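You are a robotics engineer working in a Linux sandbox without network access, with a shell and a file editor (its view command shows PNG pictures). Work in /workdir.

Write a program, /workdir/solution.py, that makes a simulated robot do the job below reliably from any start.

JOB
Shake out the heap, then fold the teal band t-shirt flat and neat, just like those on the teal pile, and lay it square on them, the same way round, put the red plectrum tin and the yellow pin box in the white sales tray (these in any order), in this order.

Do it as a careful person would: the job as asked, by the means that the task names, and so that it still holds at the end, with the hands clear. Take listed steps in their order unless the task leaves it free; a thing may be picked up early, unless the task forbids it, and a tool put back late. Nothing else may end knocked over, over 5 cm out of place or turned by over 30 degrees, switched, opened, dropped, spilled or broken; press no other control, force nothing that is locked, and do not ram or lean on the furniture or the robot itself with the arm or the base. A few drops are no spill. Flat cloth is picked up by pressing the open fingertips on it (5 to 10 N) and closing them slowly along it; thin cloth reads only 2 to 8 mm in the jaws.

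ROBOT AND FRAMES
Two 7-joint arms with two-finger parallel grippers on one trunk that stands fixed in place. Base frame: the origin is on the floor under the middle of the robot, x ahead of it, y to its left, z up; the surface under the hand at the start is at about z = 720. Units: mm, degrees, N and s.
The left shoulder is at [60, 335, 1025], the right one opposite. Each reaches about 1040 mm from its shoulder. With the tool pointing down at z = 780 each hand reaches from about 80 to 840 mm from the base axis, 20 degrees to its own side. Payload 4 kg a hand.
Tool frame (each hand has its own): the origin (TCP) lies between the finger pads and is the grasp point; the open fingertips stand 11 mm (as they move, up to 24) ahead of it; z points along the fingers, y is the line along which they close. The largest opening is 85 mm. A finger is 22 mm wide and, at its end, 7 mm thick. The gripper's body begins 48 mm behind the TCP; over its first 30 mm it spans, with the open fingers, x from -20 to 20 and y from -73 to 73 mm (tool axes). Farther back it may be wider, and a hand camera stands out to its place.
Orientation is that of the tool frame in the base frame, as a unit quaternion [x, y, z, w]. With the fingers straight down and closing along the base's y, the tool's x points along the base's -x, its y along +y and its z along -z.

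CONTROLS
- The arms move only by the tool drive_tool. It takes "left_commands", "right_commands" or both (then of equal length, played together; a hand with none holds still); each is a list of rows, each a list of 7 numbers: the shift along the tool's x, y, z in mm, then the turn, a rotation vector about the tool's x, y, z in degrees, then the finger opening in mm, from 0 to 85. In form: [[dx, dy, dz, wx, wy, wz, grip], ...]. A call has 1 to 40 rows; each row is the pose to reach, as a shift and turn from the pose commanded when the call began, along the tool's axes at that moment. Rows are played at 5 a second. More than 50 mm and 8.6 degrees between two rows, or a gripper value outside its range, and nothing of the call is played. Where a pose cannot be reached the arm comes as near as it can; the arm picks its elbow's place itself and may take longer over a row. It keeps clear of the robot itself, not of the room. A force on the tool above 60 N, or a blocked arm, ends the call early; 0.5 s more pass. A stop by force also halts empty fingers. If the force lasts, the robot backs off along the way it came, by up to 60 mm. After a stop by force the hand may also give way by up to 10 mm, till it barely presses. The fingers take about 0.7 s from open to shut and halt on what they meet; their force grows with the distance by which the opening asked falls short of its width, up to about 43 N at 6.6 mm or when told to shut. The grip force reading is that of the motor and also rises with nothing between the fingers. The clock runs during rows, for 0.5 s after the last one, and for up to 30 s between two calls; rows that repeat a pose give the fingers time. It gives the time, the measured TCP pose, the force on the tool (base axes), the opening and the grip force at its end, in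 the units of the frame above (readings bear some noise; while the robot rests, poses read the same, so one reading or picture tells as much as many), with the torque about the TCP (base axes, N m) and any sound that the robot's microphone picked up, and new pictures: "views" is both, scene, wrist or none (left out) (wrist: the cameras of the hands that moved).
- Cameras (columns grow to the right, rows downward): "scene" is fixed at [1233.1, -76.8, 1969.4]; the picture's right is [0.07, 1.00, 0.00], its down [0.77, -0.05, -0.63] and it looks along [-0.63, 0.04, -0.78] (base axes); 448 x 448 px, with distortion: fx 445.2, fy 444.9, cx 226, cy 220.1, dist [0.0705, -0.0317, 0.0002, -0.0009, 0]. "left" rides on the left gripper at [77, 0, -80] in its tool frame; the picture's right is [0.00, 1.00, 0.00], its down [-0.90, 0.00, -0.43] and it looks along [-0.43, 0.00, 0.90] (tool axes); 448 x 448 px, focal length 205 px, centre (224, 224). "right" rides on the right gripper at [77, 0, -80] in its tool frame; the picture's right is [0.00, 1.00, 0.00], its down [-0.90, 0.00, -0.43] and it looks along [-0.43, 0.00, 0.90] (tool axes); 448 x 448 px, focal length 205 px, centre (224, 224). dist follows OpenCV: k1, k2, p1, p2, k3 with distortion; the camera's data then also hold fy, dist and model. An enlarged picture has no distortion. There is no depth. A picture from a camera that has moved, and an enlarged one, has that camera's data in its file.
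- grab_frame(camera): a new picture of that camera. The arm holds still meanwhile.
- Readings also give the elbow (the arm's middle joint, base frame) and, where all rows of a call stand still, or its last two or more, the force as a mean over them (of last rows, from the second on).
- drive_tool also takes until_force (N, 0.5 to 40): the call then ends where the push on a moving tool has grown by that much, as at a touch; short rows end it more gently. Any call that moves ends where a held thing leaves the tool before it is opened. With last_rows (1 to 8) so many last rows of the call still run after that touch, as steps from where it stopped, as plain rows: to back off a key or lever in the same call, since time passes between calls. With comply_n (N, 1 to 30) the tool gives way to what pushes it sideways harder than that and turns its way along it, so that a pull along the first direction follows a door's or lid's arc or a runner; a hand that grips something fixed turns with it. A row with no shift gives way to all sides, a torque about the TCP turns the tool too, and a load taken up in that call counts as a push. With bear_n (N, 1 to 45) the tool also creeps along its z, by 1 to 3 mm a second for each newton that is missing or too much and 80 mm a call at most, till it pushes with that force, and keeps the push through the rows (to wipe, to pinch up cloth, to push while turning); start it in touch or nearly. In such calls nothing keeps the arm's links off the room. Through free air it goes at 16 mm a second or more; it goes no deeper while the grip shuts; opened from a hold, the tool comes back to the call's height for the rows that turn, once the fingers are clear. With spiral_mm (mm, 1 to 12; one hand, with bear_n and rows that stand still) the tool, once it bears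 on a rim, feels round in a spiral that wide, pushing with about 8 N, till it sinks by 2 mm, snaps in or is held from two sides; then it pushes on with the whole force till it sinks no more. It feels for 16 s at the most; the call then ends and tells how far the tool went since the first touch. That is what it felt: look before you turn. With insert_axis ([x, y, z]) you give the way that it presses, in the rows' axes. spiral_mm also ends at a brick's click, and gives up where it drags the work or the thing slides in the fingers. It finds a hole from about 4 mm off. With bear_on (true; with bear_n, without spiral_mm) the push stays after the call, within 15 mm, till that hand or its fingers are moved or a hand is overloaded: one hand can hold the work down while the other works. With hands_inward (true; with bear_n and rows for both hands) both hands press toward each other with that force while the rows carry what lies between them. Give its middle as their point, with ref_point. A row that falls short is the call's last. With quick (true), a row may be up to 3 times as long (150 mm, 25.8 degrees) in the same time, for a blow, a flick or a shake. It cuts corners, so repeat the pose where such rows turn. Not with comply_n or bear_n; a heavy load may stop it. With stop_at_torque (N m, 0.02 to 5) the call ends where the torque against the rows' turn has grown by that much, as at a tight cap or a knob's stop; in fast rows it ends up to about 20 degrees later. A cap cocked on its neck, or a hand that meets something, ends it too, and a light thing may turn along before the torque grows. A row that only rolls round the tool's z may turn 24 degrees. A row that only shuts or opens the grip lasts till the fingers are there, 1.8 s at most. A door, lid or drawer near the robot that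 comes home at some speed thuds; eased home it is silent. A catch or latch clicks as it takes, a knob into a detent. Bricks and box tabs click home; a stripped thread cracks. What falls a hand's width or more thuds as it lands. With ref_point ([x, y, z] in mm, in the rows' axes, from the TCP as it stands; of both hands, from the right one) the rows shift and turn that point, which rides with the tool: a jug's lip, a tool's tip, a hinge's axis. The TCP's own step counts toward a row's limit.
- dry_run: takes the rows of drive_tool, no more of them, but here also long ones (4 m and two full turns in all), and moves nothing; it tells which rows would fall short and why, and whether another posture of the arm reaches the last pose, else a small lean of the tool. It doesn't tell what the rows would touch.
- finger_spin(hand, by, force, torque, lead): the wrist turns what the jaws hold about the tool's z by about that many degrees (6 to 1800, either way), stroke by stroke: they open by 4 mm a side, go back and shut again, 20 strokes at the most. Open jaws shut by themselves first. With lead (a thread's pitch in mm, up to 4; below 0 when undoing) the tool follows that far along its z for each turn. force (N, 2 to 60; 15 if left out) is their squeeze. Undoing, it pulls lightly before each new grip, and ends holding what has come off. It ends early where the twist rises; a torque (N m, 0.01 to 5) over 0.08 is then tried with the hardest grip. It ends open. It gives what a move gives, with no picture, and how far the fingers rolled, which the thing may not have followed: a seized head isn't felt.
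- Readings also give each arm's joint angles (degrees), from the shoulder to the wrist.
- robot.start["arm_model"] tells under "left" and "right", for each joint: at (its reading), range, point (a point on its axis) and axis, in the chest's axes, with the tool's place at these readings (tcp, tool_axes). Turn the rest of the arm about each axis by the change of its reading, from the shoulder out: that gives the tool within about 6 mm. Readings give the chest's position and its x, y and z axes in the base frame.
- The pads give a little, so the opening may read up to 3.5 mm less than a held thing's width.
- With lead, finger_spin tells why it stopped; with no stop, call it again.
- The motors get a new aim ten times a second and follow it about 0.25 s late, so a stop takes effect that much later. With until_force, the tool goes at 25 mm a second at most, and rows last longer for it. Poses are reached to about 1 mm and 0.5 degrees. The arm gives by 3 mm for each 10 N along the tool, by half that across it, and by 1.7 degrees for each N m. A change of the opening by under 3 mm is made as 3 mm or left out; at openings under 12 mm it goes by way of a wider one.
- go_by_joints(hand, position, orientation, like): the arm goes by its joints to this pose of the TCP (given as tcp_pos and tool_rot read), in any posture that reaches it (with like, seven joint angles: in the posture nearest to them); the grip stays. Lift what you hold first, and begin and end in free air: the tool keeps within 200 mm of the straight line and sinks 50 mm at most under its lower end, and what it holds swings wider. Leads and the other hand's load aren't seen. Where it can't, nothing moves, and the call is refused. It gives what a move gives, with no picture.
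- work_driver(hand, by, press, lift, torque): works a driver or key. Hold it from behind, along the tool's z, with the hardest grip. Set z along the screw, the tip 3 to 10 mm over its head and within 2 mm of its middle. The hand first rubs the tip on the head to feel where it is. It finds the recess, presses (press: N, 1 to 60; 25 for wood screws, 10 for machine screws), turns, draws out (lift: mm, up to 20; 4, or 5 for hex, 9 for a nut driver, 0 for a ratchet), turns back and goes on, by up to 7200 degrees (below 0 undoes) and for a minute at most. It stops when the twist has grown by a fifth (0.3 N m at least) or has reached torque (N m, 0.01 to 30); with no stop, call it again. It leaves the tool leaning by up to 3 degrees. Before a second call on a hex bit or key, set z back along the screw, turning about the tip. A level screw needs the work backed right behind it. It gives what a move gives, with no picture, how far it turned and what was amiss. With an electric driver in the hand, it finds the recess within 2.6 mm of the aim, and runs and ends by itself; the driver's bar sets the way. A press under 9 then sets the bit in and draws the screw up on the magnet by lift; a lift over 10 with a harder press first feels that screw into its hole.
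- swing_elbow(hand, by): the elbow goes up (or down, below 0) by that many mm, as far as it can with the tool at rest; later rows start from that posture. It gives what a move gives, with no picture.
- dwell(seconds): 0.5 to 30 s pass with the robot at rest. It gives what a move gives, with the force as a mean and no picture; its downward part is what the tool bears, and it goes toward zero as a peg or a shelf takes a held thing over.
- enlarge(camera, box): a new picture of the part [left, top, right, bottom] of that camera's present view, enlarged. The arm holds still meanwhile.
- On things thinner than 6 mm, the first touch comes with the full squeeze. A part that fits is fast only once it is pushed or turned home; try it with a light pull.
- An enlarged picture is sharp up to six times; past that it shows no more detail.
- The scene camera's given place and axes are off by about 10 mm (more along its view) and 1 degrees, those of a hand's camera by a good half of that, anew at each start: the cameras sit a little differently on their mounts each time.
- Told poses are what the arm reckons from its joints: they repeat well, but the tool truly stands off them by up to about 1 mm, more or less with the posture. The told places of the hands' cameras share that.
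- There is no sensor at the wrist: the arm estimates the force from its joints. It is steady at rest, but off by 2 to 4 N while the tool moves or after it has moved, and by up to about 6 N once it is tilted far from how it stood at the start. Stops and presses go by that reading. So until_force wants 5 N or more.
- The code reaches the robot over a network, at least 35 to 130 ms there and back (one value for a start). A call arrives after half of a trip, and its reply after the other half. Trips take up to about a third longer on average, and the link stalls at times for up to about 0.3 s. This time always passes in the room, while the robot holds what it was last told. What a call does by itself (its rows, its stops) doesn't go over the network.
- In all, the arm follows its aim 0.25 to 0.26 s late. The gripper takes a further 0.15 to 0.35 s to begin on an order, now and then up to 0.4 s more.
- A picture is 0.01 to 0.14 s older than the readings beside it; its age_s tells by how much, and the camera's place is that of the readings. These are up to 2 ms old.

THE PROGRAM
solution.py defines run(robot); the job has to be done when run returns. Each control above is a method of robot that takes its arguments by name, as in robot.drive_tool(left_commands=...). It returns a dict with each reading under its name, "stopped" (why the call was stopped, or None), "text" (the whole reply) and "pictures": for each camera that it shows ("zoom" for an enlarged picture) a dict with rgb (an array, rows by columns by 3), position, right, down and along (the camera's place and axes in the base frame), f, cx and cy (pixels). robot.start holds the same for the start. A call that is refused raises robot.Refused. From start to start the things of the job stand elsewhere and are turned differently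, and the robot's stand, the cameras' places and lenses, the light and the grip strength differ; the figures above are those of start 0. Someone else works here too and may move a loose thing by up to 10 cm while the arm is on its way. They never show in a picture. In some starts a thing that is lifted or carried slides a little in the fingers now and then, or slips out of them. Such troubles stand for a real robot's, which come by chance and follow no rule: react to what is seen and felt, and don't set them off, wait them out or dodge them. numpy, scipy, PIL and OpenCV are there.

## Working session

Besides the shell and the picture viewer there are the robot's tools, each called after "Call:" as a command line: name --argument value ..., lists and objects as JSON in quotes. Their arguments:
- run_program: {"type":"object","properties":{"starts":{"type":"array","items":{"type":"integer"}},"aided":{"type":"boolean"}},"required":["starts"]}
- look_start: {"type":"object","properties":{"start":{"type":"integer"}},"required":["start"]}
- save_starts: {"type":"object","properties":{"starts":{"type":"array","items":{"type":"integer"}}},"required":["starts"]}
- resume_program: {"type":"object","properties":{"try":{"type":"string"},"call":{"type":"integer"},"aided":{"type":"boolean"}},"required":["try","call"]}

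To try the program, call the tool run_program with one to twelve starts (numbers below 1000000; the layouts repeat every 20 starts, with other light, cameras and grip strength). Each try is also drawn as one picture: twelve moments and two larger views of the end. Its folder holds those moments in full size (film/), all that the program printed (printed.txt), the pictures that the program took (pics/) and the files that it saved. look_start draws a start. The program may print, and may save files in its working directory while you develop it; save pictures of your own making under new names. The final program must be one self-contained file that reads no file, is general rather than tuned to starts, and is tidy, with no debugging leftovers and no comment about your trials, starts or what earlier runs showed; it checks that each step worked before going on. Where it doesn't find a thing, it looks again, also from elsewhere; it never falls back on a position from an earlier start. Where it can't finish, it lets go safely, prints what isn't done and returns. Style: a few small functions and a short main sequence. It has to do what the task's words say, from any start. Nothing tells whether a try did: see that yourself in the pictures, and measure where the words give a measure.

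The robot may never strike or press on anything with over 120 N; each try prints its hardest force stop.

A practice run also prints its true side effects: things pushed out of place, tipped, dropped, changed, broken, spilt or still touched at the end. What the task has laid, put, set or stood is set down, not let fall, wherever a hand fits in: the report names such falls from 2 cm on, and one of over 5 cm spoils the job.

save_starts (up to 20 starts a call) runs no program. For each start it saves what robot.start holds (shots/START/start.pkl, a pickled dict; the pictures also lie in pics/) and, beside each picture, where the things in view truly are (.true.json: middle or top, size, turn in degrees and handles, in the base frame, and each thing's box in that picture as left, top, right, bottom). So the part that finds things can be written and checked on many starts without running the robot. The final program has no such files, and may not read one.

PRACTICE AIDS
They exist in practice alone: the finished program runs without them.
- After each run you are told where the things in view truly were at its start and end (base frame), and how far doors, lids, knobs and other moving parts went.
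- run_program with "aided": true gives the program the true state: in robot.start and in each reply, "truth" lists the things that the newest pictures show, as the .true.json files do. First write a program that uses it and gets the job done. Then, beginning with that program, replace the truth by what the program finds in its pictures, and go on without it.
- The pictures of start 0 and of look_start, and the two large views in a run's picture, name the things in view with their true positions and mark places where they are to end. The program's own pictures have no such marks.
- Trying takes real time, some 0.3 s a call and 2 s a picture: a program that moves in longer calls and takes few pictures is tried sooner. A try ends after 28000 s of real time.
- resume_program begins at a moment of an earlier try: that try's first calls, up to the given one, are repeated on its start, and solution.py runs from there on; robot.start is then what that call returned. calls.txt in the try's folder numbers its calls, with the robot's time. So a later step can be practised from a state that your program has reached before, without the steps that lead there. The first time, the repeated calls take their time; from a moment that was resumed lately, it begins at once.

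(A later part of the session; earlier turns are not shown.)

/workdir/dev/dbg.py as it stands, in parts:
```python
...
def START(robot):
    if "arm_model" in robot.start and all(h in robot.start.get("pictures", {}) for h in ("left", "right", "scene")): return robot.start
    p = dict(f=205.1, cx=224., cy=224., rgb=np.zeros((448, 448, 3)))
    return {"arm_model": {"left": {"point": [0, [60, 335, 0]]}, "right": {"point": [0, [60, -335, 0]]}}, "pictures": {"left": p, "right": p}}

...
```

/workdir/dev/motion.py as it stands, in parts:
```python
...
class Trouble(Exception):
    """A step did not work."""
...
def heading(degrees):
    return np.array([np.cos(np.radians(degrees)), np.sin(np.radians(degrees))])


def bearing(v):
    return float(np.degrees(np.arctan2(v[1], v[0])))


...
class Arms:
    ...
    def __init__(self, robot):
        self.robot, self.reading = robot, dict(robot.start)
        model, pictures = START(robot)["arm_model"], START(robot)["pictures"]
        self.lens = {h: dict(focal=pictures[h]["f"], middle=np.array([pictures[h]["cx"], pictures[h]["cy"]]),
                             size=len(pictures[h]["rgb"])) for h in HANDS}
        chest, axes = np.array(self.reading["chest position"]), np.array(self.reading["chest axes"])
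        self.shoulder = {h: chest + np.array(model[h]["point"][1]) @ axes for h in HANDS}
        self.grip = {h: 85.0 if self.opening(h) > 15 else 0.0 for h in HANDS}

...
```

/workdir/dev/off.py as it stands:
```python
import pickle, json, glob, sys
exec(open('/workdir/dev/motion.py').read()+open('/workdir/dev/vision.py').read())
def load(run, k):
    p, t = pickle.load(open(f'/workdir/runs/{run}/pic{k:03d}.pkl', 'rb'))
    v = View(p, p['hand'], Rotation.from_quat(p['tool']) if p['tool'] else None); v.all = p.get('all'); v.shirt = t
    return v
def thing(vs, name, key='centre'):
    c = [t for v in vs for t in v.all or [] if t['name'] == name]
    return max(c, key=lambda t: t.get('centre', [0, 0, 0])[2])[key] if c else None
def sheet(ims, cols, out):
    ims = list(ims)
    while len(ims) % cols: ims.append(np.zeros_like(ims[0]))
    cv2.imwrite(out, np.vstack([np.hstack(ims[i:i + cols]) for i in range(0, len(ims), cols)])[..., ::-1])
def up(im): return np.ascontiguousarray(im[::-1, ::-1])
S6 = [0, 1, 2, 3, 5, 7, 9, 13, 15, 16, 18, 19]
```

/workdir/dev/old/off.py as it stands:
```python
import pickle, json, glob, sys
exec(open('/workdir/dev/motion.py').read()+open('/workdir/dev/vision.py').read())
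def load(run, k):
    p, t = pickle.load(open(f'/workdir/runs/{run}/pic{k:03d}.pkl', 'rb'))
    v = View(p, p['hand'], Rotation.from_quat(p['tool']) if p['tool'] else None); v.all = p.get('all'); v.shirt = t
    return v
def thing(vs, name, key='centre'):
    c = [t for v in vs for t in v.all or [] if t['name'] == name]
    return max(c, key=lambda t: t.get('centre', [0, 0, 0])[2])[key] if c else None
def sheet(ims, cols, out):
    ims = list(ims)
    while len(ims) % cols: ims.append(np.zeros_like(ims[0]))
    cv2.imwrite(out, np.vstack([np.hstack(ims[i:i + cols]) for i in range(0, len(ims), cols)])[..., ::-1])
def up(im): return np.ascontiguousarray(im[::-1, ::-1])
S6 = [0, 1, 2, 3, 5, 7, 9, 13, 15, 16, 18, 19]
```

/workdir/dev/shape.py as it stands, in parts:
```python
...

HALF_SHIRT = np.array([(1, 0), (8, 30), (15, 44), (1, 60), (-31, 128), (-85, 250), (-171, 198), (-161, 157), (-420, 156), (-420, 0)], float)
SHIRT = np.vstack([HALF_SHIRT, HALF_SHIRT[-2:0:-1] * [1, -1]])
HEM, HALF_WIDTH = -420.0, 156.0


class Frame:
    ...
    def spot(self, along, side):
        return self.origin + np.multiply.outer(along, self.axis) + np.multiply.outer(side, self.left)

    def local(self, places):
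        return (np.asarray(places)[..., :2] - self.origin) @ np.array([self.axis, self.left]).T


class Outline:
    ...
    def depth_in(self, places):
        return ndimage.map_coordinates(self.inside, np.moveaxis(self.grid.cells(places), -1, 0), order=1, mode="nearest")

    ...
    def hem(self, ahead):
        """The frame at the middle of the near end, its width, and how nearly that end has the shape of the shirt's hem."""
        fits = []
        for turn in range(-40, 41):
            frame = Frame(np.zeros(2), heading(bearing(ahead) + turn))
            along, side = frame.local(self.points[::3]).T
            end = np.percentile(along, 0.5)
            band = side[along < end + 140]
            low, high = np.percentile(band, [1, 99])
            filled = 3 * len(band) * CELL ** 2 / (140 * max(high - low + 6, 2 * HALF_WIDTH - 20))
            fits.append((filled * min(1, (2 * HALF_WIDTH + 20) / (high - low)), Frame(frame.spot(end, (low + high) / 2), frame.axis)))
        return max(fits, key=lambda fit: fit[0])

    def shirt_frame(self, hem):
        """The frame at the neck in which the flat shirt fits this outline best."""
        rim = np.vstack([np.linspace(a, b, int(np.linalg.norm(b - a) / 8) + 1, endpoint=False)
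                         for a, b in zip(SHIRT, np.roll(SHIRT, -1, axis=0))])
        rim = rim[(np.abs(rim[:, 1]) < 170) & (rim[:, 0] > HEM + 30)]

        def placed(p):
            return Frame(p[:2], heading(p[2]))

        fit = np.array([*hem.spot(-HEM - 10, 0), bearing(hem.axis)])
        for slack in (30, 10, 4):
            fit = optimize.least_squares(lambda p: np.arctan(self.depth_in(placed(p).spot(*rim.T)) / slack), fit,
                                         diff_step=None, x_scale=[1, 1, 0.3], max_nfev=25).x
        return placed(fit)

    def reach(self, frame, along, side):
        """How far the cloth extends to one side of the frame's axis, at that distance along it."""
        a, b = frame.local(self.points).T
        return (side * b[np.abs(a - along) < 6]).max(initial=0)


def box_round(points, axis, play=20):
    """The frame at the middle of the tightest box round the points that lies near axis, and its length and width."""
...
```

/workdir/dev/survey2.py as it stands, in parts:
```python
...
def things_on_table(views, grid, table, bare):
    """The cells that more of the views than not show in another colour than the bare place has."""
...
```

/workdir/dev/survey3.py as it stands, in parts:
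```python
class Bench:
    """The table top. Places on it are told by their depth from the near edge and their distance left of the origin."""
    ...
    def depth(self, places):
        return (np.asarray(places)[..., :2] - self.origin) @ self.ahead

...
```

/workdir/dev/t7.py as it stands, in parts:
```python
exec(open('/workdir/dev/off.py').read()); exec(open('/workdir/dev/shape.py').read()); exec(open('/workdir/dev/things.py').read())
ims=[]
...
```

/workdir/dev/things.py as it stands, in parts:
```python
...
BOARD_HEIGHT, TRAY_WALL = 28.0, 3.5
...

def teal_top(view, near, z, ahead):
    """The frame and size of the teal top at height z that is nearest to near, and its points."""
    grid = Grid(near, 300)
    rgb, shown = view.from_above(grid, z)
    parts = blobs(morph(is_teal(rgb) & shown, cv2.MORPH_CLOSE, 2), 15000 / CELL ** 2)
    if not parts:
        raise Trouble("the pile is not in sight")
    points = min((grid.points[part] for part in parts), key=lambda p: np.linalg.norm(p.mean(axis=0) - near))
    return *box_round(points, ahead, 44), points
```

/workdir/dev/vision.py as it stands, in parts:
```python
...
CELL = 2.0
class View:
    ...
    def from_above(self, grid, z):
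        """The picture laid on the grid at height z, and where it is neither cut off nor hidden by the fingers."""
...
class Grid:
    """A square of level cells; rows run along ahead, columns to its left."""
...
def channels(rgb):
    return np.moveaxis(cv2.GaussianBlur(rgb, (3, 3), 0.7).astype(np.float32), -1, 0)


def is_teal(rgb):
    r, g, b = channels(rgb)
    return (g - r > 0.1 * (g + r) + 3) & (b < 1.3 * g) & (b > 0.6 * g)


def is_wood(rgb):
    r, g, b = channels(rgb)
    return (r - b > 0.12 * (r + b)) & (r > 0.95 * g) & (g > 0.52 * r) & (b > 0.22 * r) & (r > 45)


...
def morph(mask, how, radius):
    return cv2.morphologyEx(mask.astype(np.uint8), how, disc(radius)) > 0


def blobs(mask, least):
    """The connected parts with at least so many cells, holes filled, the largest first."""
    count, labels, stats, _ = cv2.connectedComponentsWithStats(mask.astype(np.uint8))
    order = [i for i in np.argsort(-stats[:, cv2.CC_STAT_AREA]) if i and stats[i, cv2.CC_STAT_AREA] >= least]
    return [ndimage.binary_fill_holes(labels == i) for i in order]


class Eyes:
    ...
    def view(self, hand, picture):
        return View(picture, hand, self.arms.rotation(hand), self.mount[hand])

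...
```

```bash
cd /workdir; python - <<'E'
s=open('dev/shape.py').read()
s=s.replace('''HALF_SHIRT = np.array([(1, 0), (8, 30), (15, 44), (1, 60), (-31, 128), (-85, 250), (-171, 198), (-161, 157), (-420, 156), (-420, 0)], float)
SHIRT = np.vstack([HALF_SHIRT, HALF_SHIRT[-2:0:-1] * [1, -1]])
HEM, HALF_WIDTH = -420.0, 156.0
''','''HEM, HALF_WIDTH = 420.0, 156.0
HALF_SHIRT = np.array([(-1, 0), (-8, 30), (-15, 44), (-1, 60), (31, 128), (85, 250), (171, 198), (161, HALF_WIDTH),
                       (HEM, HALF_WIDTH), (HEM, 0)])
SHIRT = np.vstack([HALF_SHIRT, HALF_SHIRT[-2:0:-1] * [1, -1]])
''')
s=s.replace('''        """The frame at the middle of the near end, its width, and how nearly that end has the shape of the shirt's hem."""''',
'''        """How nearly the end from which the cloth runs ahead has the shape of the hem, and the frame at its middle."""''')
s=s.replace('''        """The frame at the neck in which the flat shirt fits this outline best."""''','''        """The frame at the neck, pointing to the hem, in which the flat shirt fits this outline best."""''')
s=s.replace("(rim[:, 0] > HEM + 30)]","(rim[:, 0] < HEM - 30)]").replace("np.array([*hem.spot(-HEM - 10, 0), bearing(hem.axis)])","np.array([*hem.spot(HEM + 10, 0), bearing(-hem.axis)])")
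s=s.replace('''fit,
                                         diff_step=None, x_scale''','''fit,
                                         x_scale''')
s=s.replace('''    def reach(self, frame, along, side):''','''    def edge(self, start, way):
        """The last place on the cloth, going from start along way."""
        places = start + np.outer(np.arange(0, 300.0), way)
        return places[np.argmax(self.depth_in(places) < 0)]

    def reach(self, frame, along, side):''')
s=s.replace('''        return (side * b[np.abs(a - along) < 6]).max(initial=0)''','''        return (side * b[np.abs(a - along) < 40]).max(initial=0)''').replace("at that distance along it.","about that far along it.")
open('dev/shape.py','w').write(s)
s=open('dev/motion.py').read()
s=s.replace('START(robot)["arm_model"], START(robot)["pictures"]','robot.start["arm_model"], robot.start["pictures"]')
open('dev/motion.py','w').write(s)
s=open('dev/things.py').read()
s=s[:s.index('def teal_top')]+'''def teal_top(view, near, z, ahead):
    """The frame and size of the teal top at height z that is nearest to near."""
    grid = Grid(near, 300)
    rgb, shown = view.from_above(grid, z)
    parts = blobs(morph(is_teal(rgb) & shown, cv2.MORPH_CLOSE, 2), 15000 / CELL ** 2)
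    if not parts:
        raise Trouble("the pile is not in sight")
    return box_round(min((grid.points[part] for part in parts), key=lambda p: np.linalg.norm(p.mean(axis=0) - near)), ahead, 44)


def board_under(view, pile, z):
    """The frame and size of the dark board on which the pile lies."""
    grid = Grid(pile.origin, 260, pile.axis)
    rgb, shown = view.from_above(grid, z)
    red, wood = channels(rgb)[0], is_wood(rgb) & shown
    dark = morph((red < 0.7 * np.median(red[wood])) & ~wood & shown | is_teal(rgb), cv2.MORPH_OPEN, 2)
    board = max(blobs(dark, 1), key=lambda part: part[np.linalg.norm(grid.points - pile.origin, axis=-1) < 80].sum())
    return box_round(grid.points[board], pile.axis, 4)
'''
open('dev/things.py','w').write(s)
E
cat > dev/t8.py <<'E'
exec(open('/workdir/dev/off.py').read()); exec(open('/workdir/dev/shape.py').read()); exec(open('/workdir/dev/things.py').read())
for s in S6:
    for k in (9,14):
        v=load(f'006_start{s}',k)
        P=np.array(thing([v],'folded teal t-shirt')[:2]); yaw=thing([v],'folded teal t-shirt','yaw')+90
        f,size=teal_top(v,P,808,heading(-45 if s==16 else 0)); b,bs=board_under(v,f,748)
        print(s,k,P,yaw,b.local(thing([v],'black merch board')[:2]).round(),bs.round(),round(bearing(b.axis)-thing([v],'black merch board','yaw')-90))
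E
python dev/t8.py
```

```text
0 9 [ 610. -447.] 0.0 [-6. -5.] [303. 265.] 1
0 14 [ 610. -447.] 0.0 [-15.  -5.] [312. 264.] 1
1 9 [ 804. -458.] -10.0 [-10.   4.] [300. 259.] 2
1 14 [ 804. -458.] -10.0 [-10.  -3.] [311. 257.] 2
2 9 [ 751. -479.] -9.0 [-2. -2.] [304. 264.] 2
2 14 [ 751. -479.] -9.0 [-13.  -4.] [316. 264.] 2
3 9 [ 651. -377.] -10.0 [-21.   0.] [302. 263.] 1
3 14 [ 651. -377.] -10.0 [-18.  10.] [312. 263.] 2
5 9 [ 840. -501.] -2.0 [-11.   5.] [308. 263.] 3
5 14 [ 840. -501.] -2.0 [-13.  -1.] [322. 262.] 3
7 9 [ 546. -391.] -10.0 [-21.   7.] [304. 264.] 2
7 14 [ 546. -391.] -10.0 [-6. 12.] [313. 261.] 2
9 9 [ 553. -714.] 17.0 [-16.  10.] [314. 269.] 2
9 14 [ 553. -714.] 17.0 [-3.  7.] [327. 269.] 2
13 9 [ 828. -434.] 15.0 [-8.  2.] [303. 259.] 2
13 14 [ 828. -434.] 15.0 [-13.  -2.] [318. 257.] 1
15 9 [ 570. -325.] 1.0 [-13.  -0.] [302. 265.] 2
15 14 [ 570. -325.] 1.0 [-14.   3.] [312. 263.] 0
16 9 [ 146. -918.] -36.0 [-10.   1.] [301. 263.] 2
16 14 [ 146. -918.] -36.0 [-12.   1.] [316. 263.] 2
18 9 [ 473. -248.] -6.0 [-8.  0.] [308. 265.] 0
18 14 [ 473. -248.] -6.0 [-8.  2.] [314. 265.] 1
19 9 [ 784. -537.] 4.0 [-40.  10.] [255. 255.] 1
19 14 [ 784. -537.] 4.0 [-30.   7.] [270. 255.] 2
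```

```bash
cd /workdir; python - <<'E'
s=open('dev/things.py').read()
s=s[:s.index('def board_under')]+'''def board_under(view, pile, bench):
    """The frame and size of the board on which the pile lies."""
    grid = Grid(pile.origin, 300, pile.axis)
    things = things_on_table([view], grid, bench.z + BOARD_HEIGHT, pile.spot(0, 270)) & (bench.depth(grid.points) > 15)
    under = np.linalg.norm(grid.points - pile.origin, axis=-1) < 80
    parts = [part for part in blobs(morph(things, cv2.MORPH_OPEN, 5), 1) if part[under].any()]
    if not parts:
        raise Trouble("the board is not in sight")
    return box_round(grid.points[parts[0]], pile.axis, 2)
'''
open('dev/things.py','w').write(s)
E
cat > dev/t8.py <<'E'
exec(open('/workdir/dev/off.py').read()); exec(open('/workdir/dev/survey2.py').read());exec(open('/workdir/dev/survey3.py').read()); exec(open('/workdir/dev/shape.py').read()); exec(open('/workdir/dev/things.py').read())
E0={0:375,1:525,2:475,3:375,5:575,7:275,9:275,13:575,15:325,18:225,19:525,16:470}
for s in S6:
    for k in (9,14):
        v=load(f'006_start{s}',k)
        b=Bench.__new__(Bench); b.z=720; b.ahead=heading(-45 if s==16 else 0); b.origin=b.ahead*E0[s]
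        P=np.array(thing([v],'folded teal t-shirt')[:2]); yaw=thing([v],'folded teal t-shirt','yaw')+90
        f,size=teal_top(v,P,808,b.ahead); b,bs=board_under(v,f,b)
        print(s,k,b.local(thing([v],'black merch board')[:2]).round(),bs.round(),round(bearing(b.axis)-thing([v],'black merch board','yaw')-90),end=' | ')
    print()
E
python dev/t8.py
```

```text
0 9 [-1. -6.] [312. 265.] 0 | 0 14 [-12.  -5.] [318. 266.] 1 | 
1 9 [-5.  4.] [314. 259.] 2 | 1 14 [-6. -5.] [320. 258.] -1 | 
2 9 [ 3. -2.] [314. 263.] 1 | 2 14 [-10.  -5.] [322. 265.] 1 | 
3 9 [-14.   1.] [321. 268.] 2 | 3 14 [-11.   9.] [327. 267.] 1 | 
5 9 [-9.  4.] [316. 263.] 2 | 5 14 [-10.  -2.] [329. 263.] 2 | 
7 9 [-14.   6.] [320. 265.] 0 | 7 14 [-0. 12.] [325. 264.] 1 | 
9 9 [-12.  11.] [322. 271.] 2 | 9 14 [-2.  7.] [331. 270.] 1 | 
13 9 [-2.  2.] [318. 260.] 0 | 13 14 [-10.  -2.] [327. 260.] -1 | 
15 9 [-6. -2.] [313. 265.] 0 | 15 14 [-10.   2.] [321. 265.] 0 | 
16 9 [-5.  1.] [312. 265.] 2 | 16 14 [-9. -1.] [324. 266.] 0 | 
18 9 [-3.  1.] [327. 267.] -2 | 18 14 [-2.  2.] [326. 266.] 0 | 
19 9 [-31.  10.] [277. 264.] 2 | 19 14 [-5.  7.] [322. 261.] 2 | 
```

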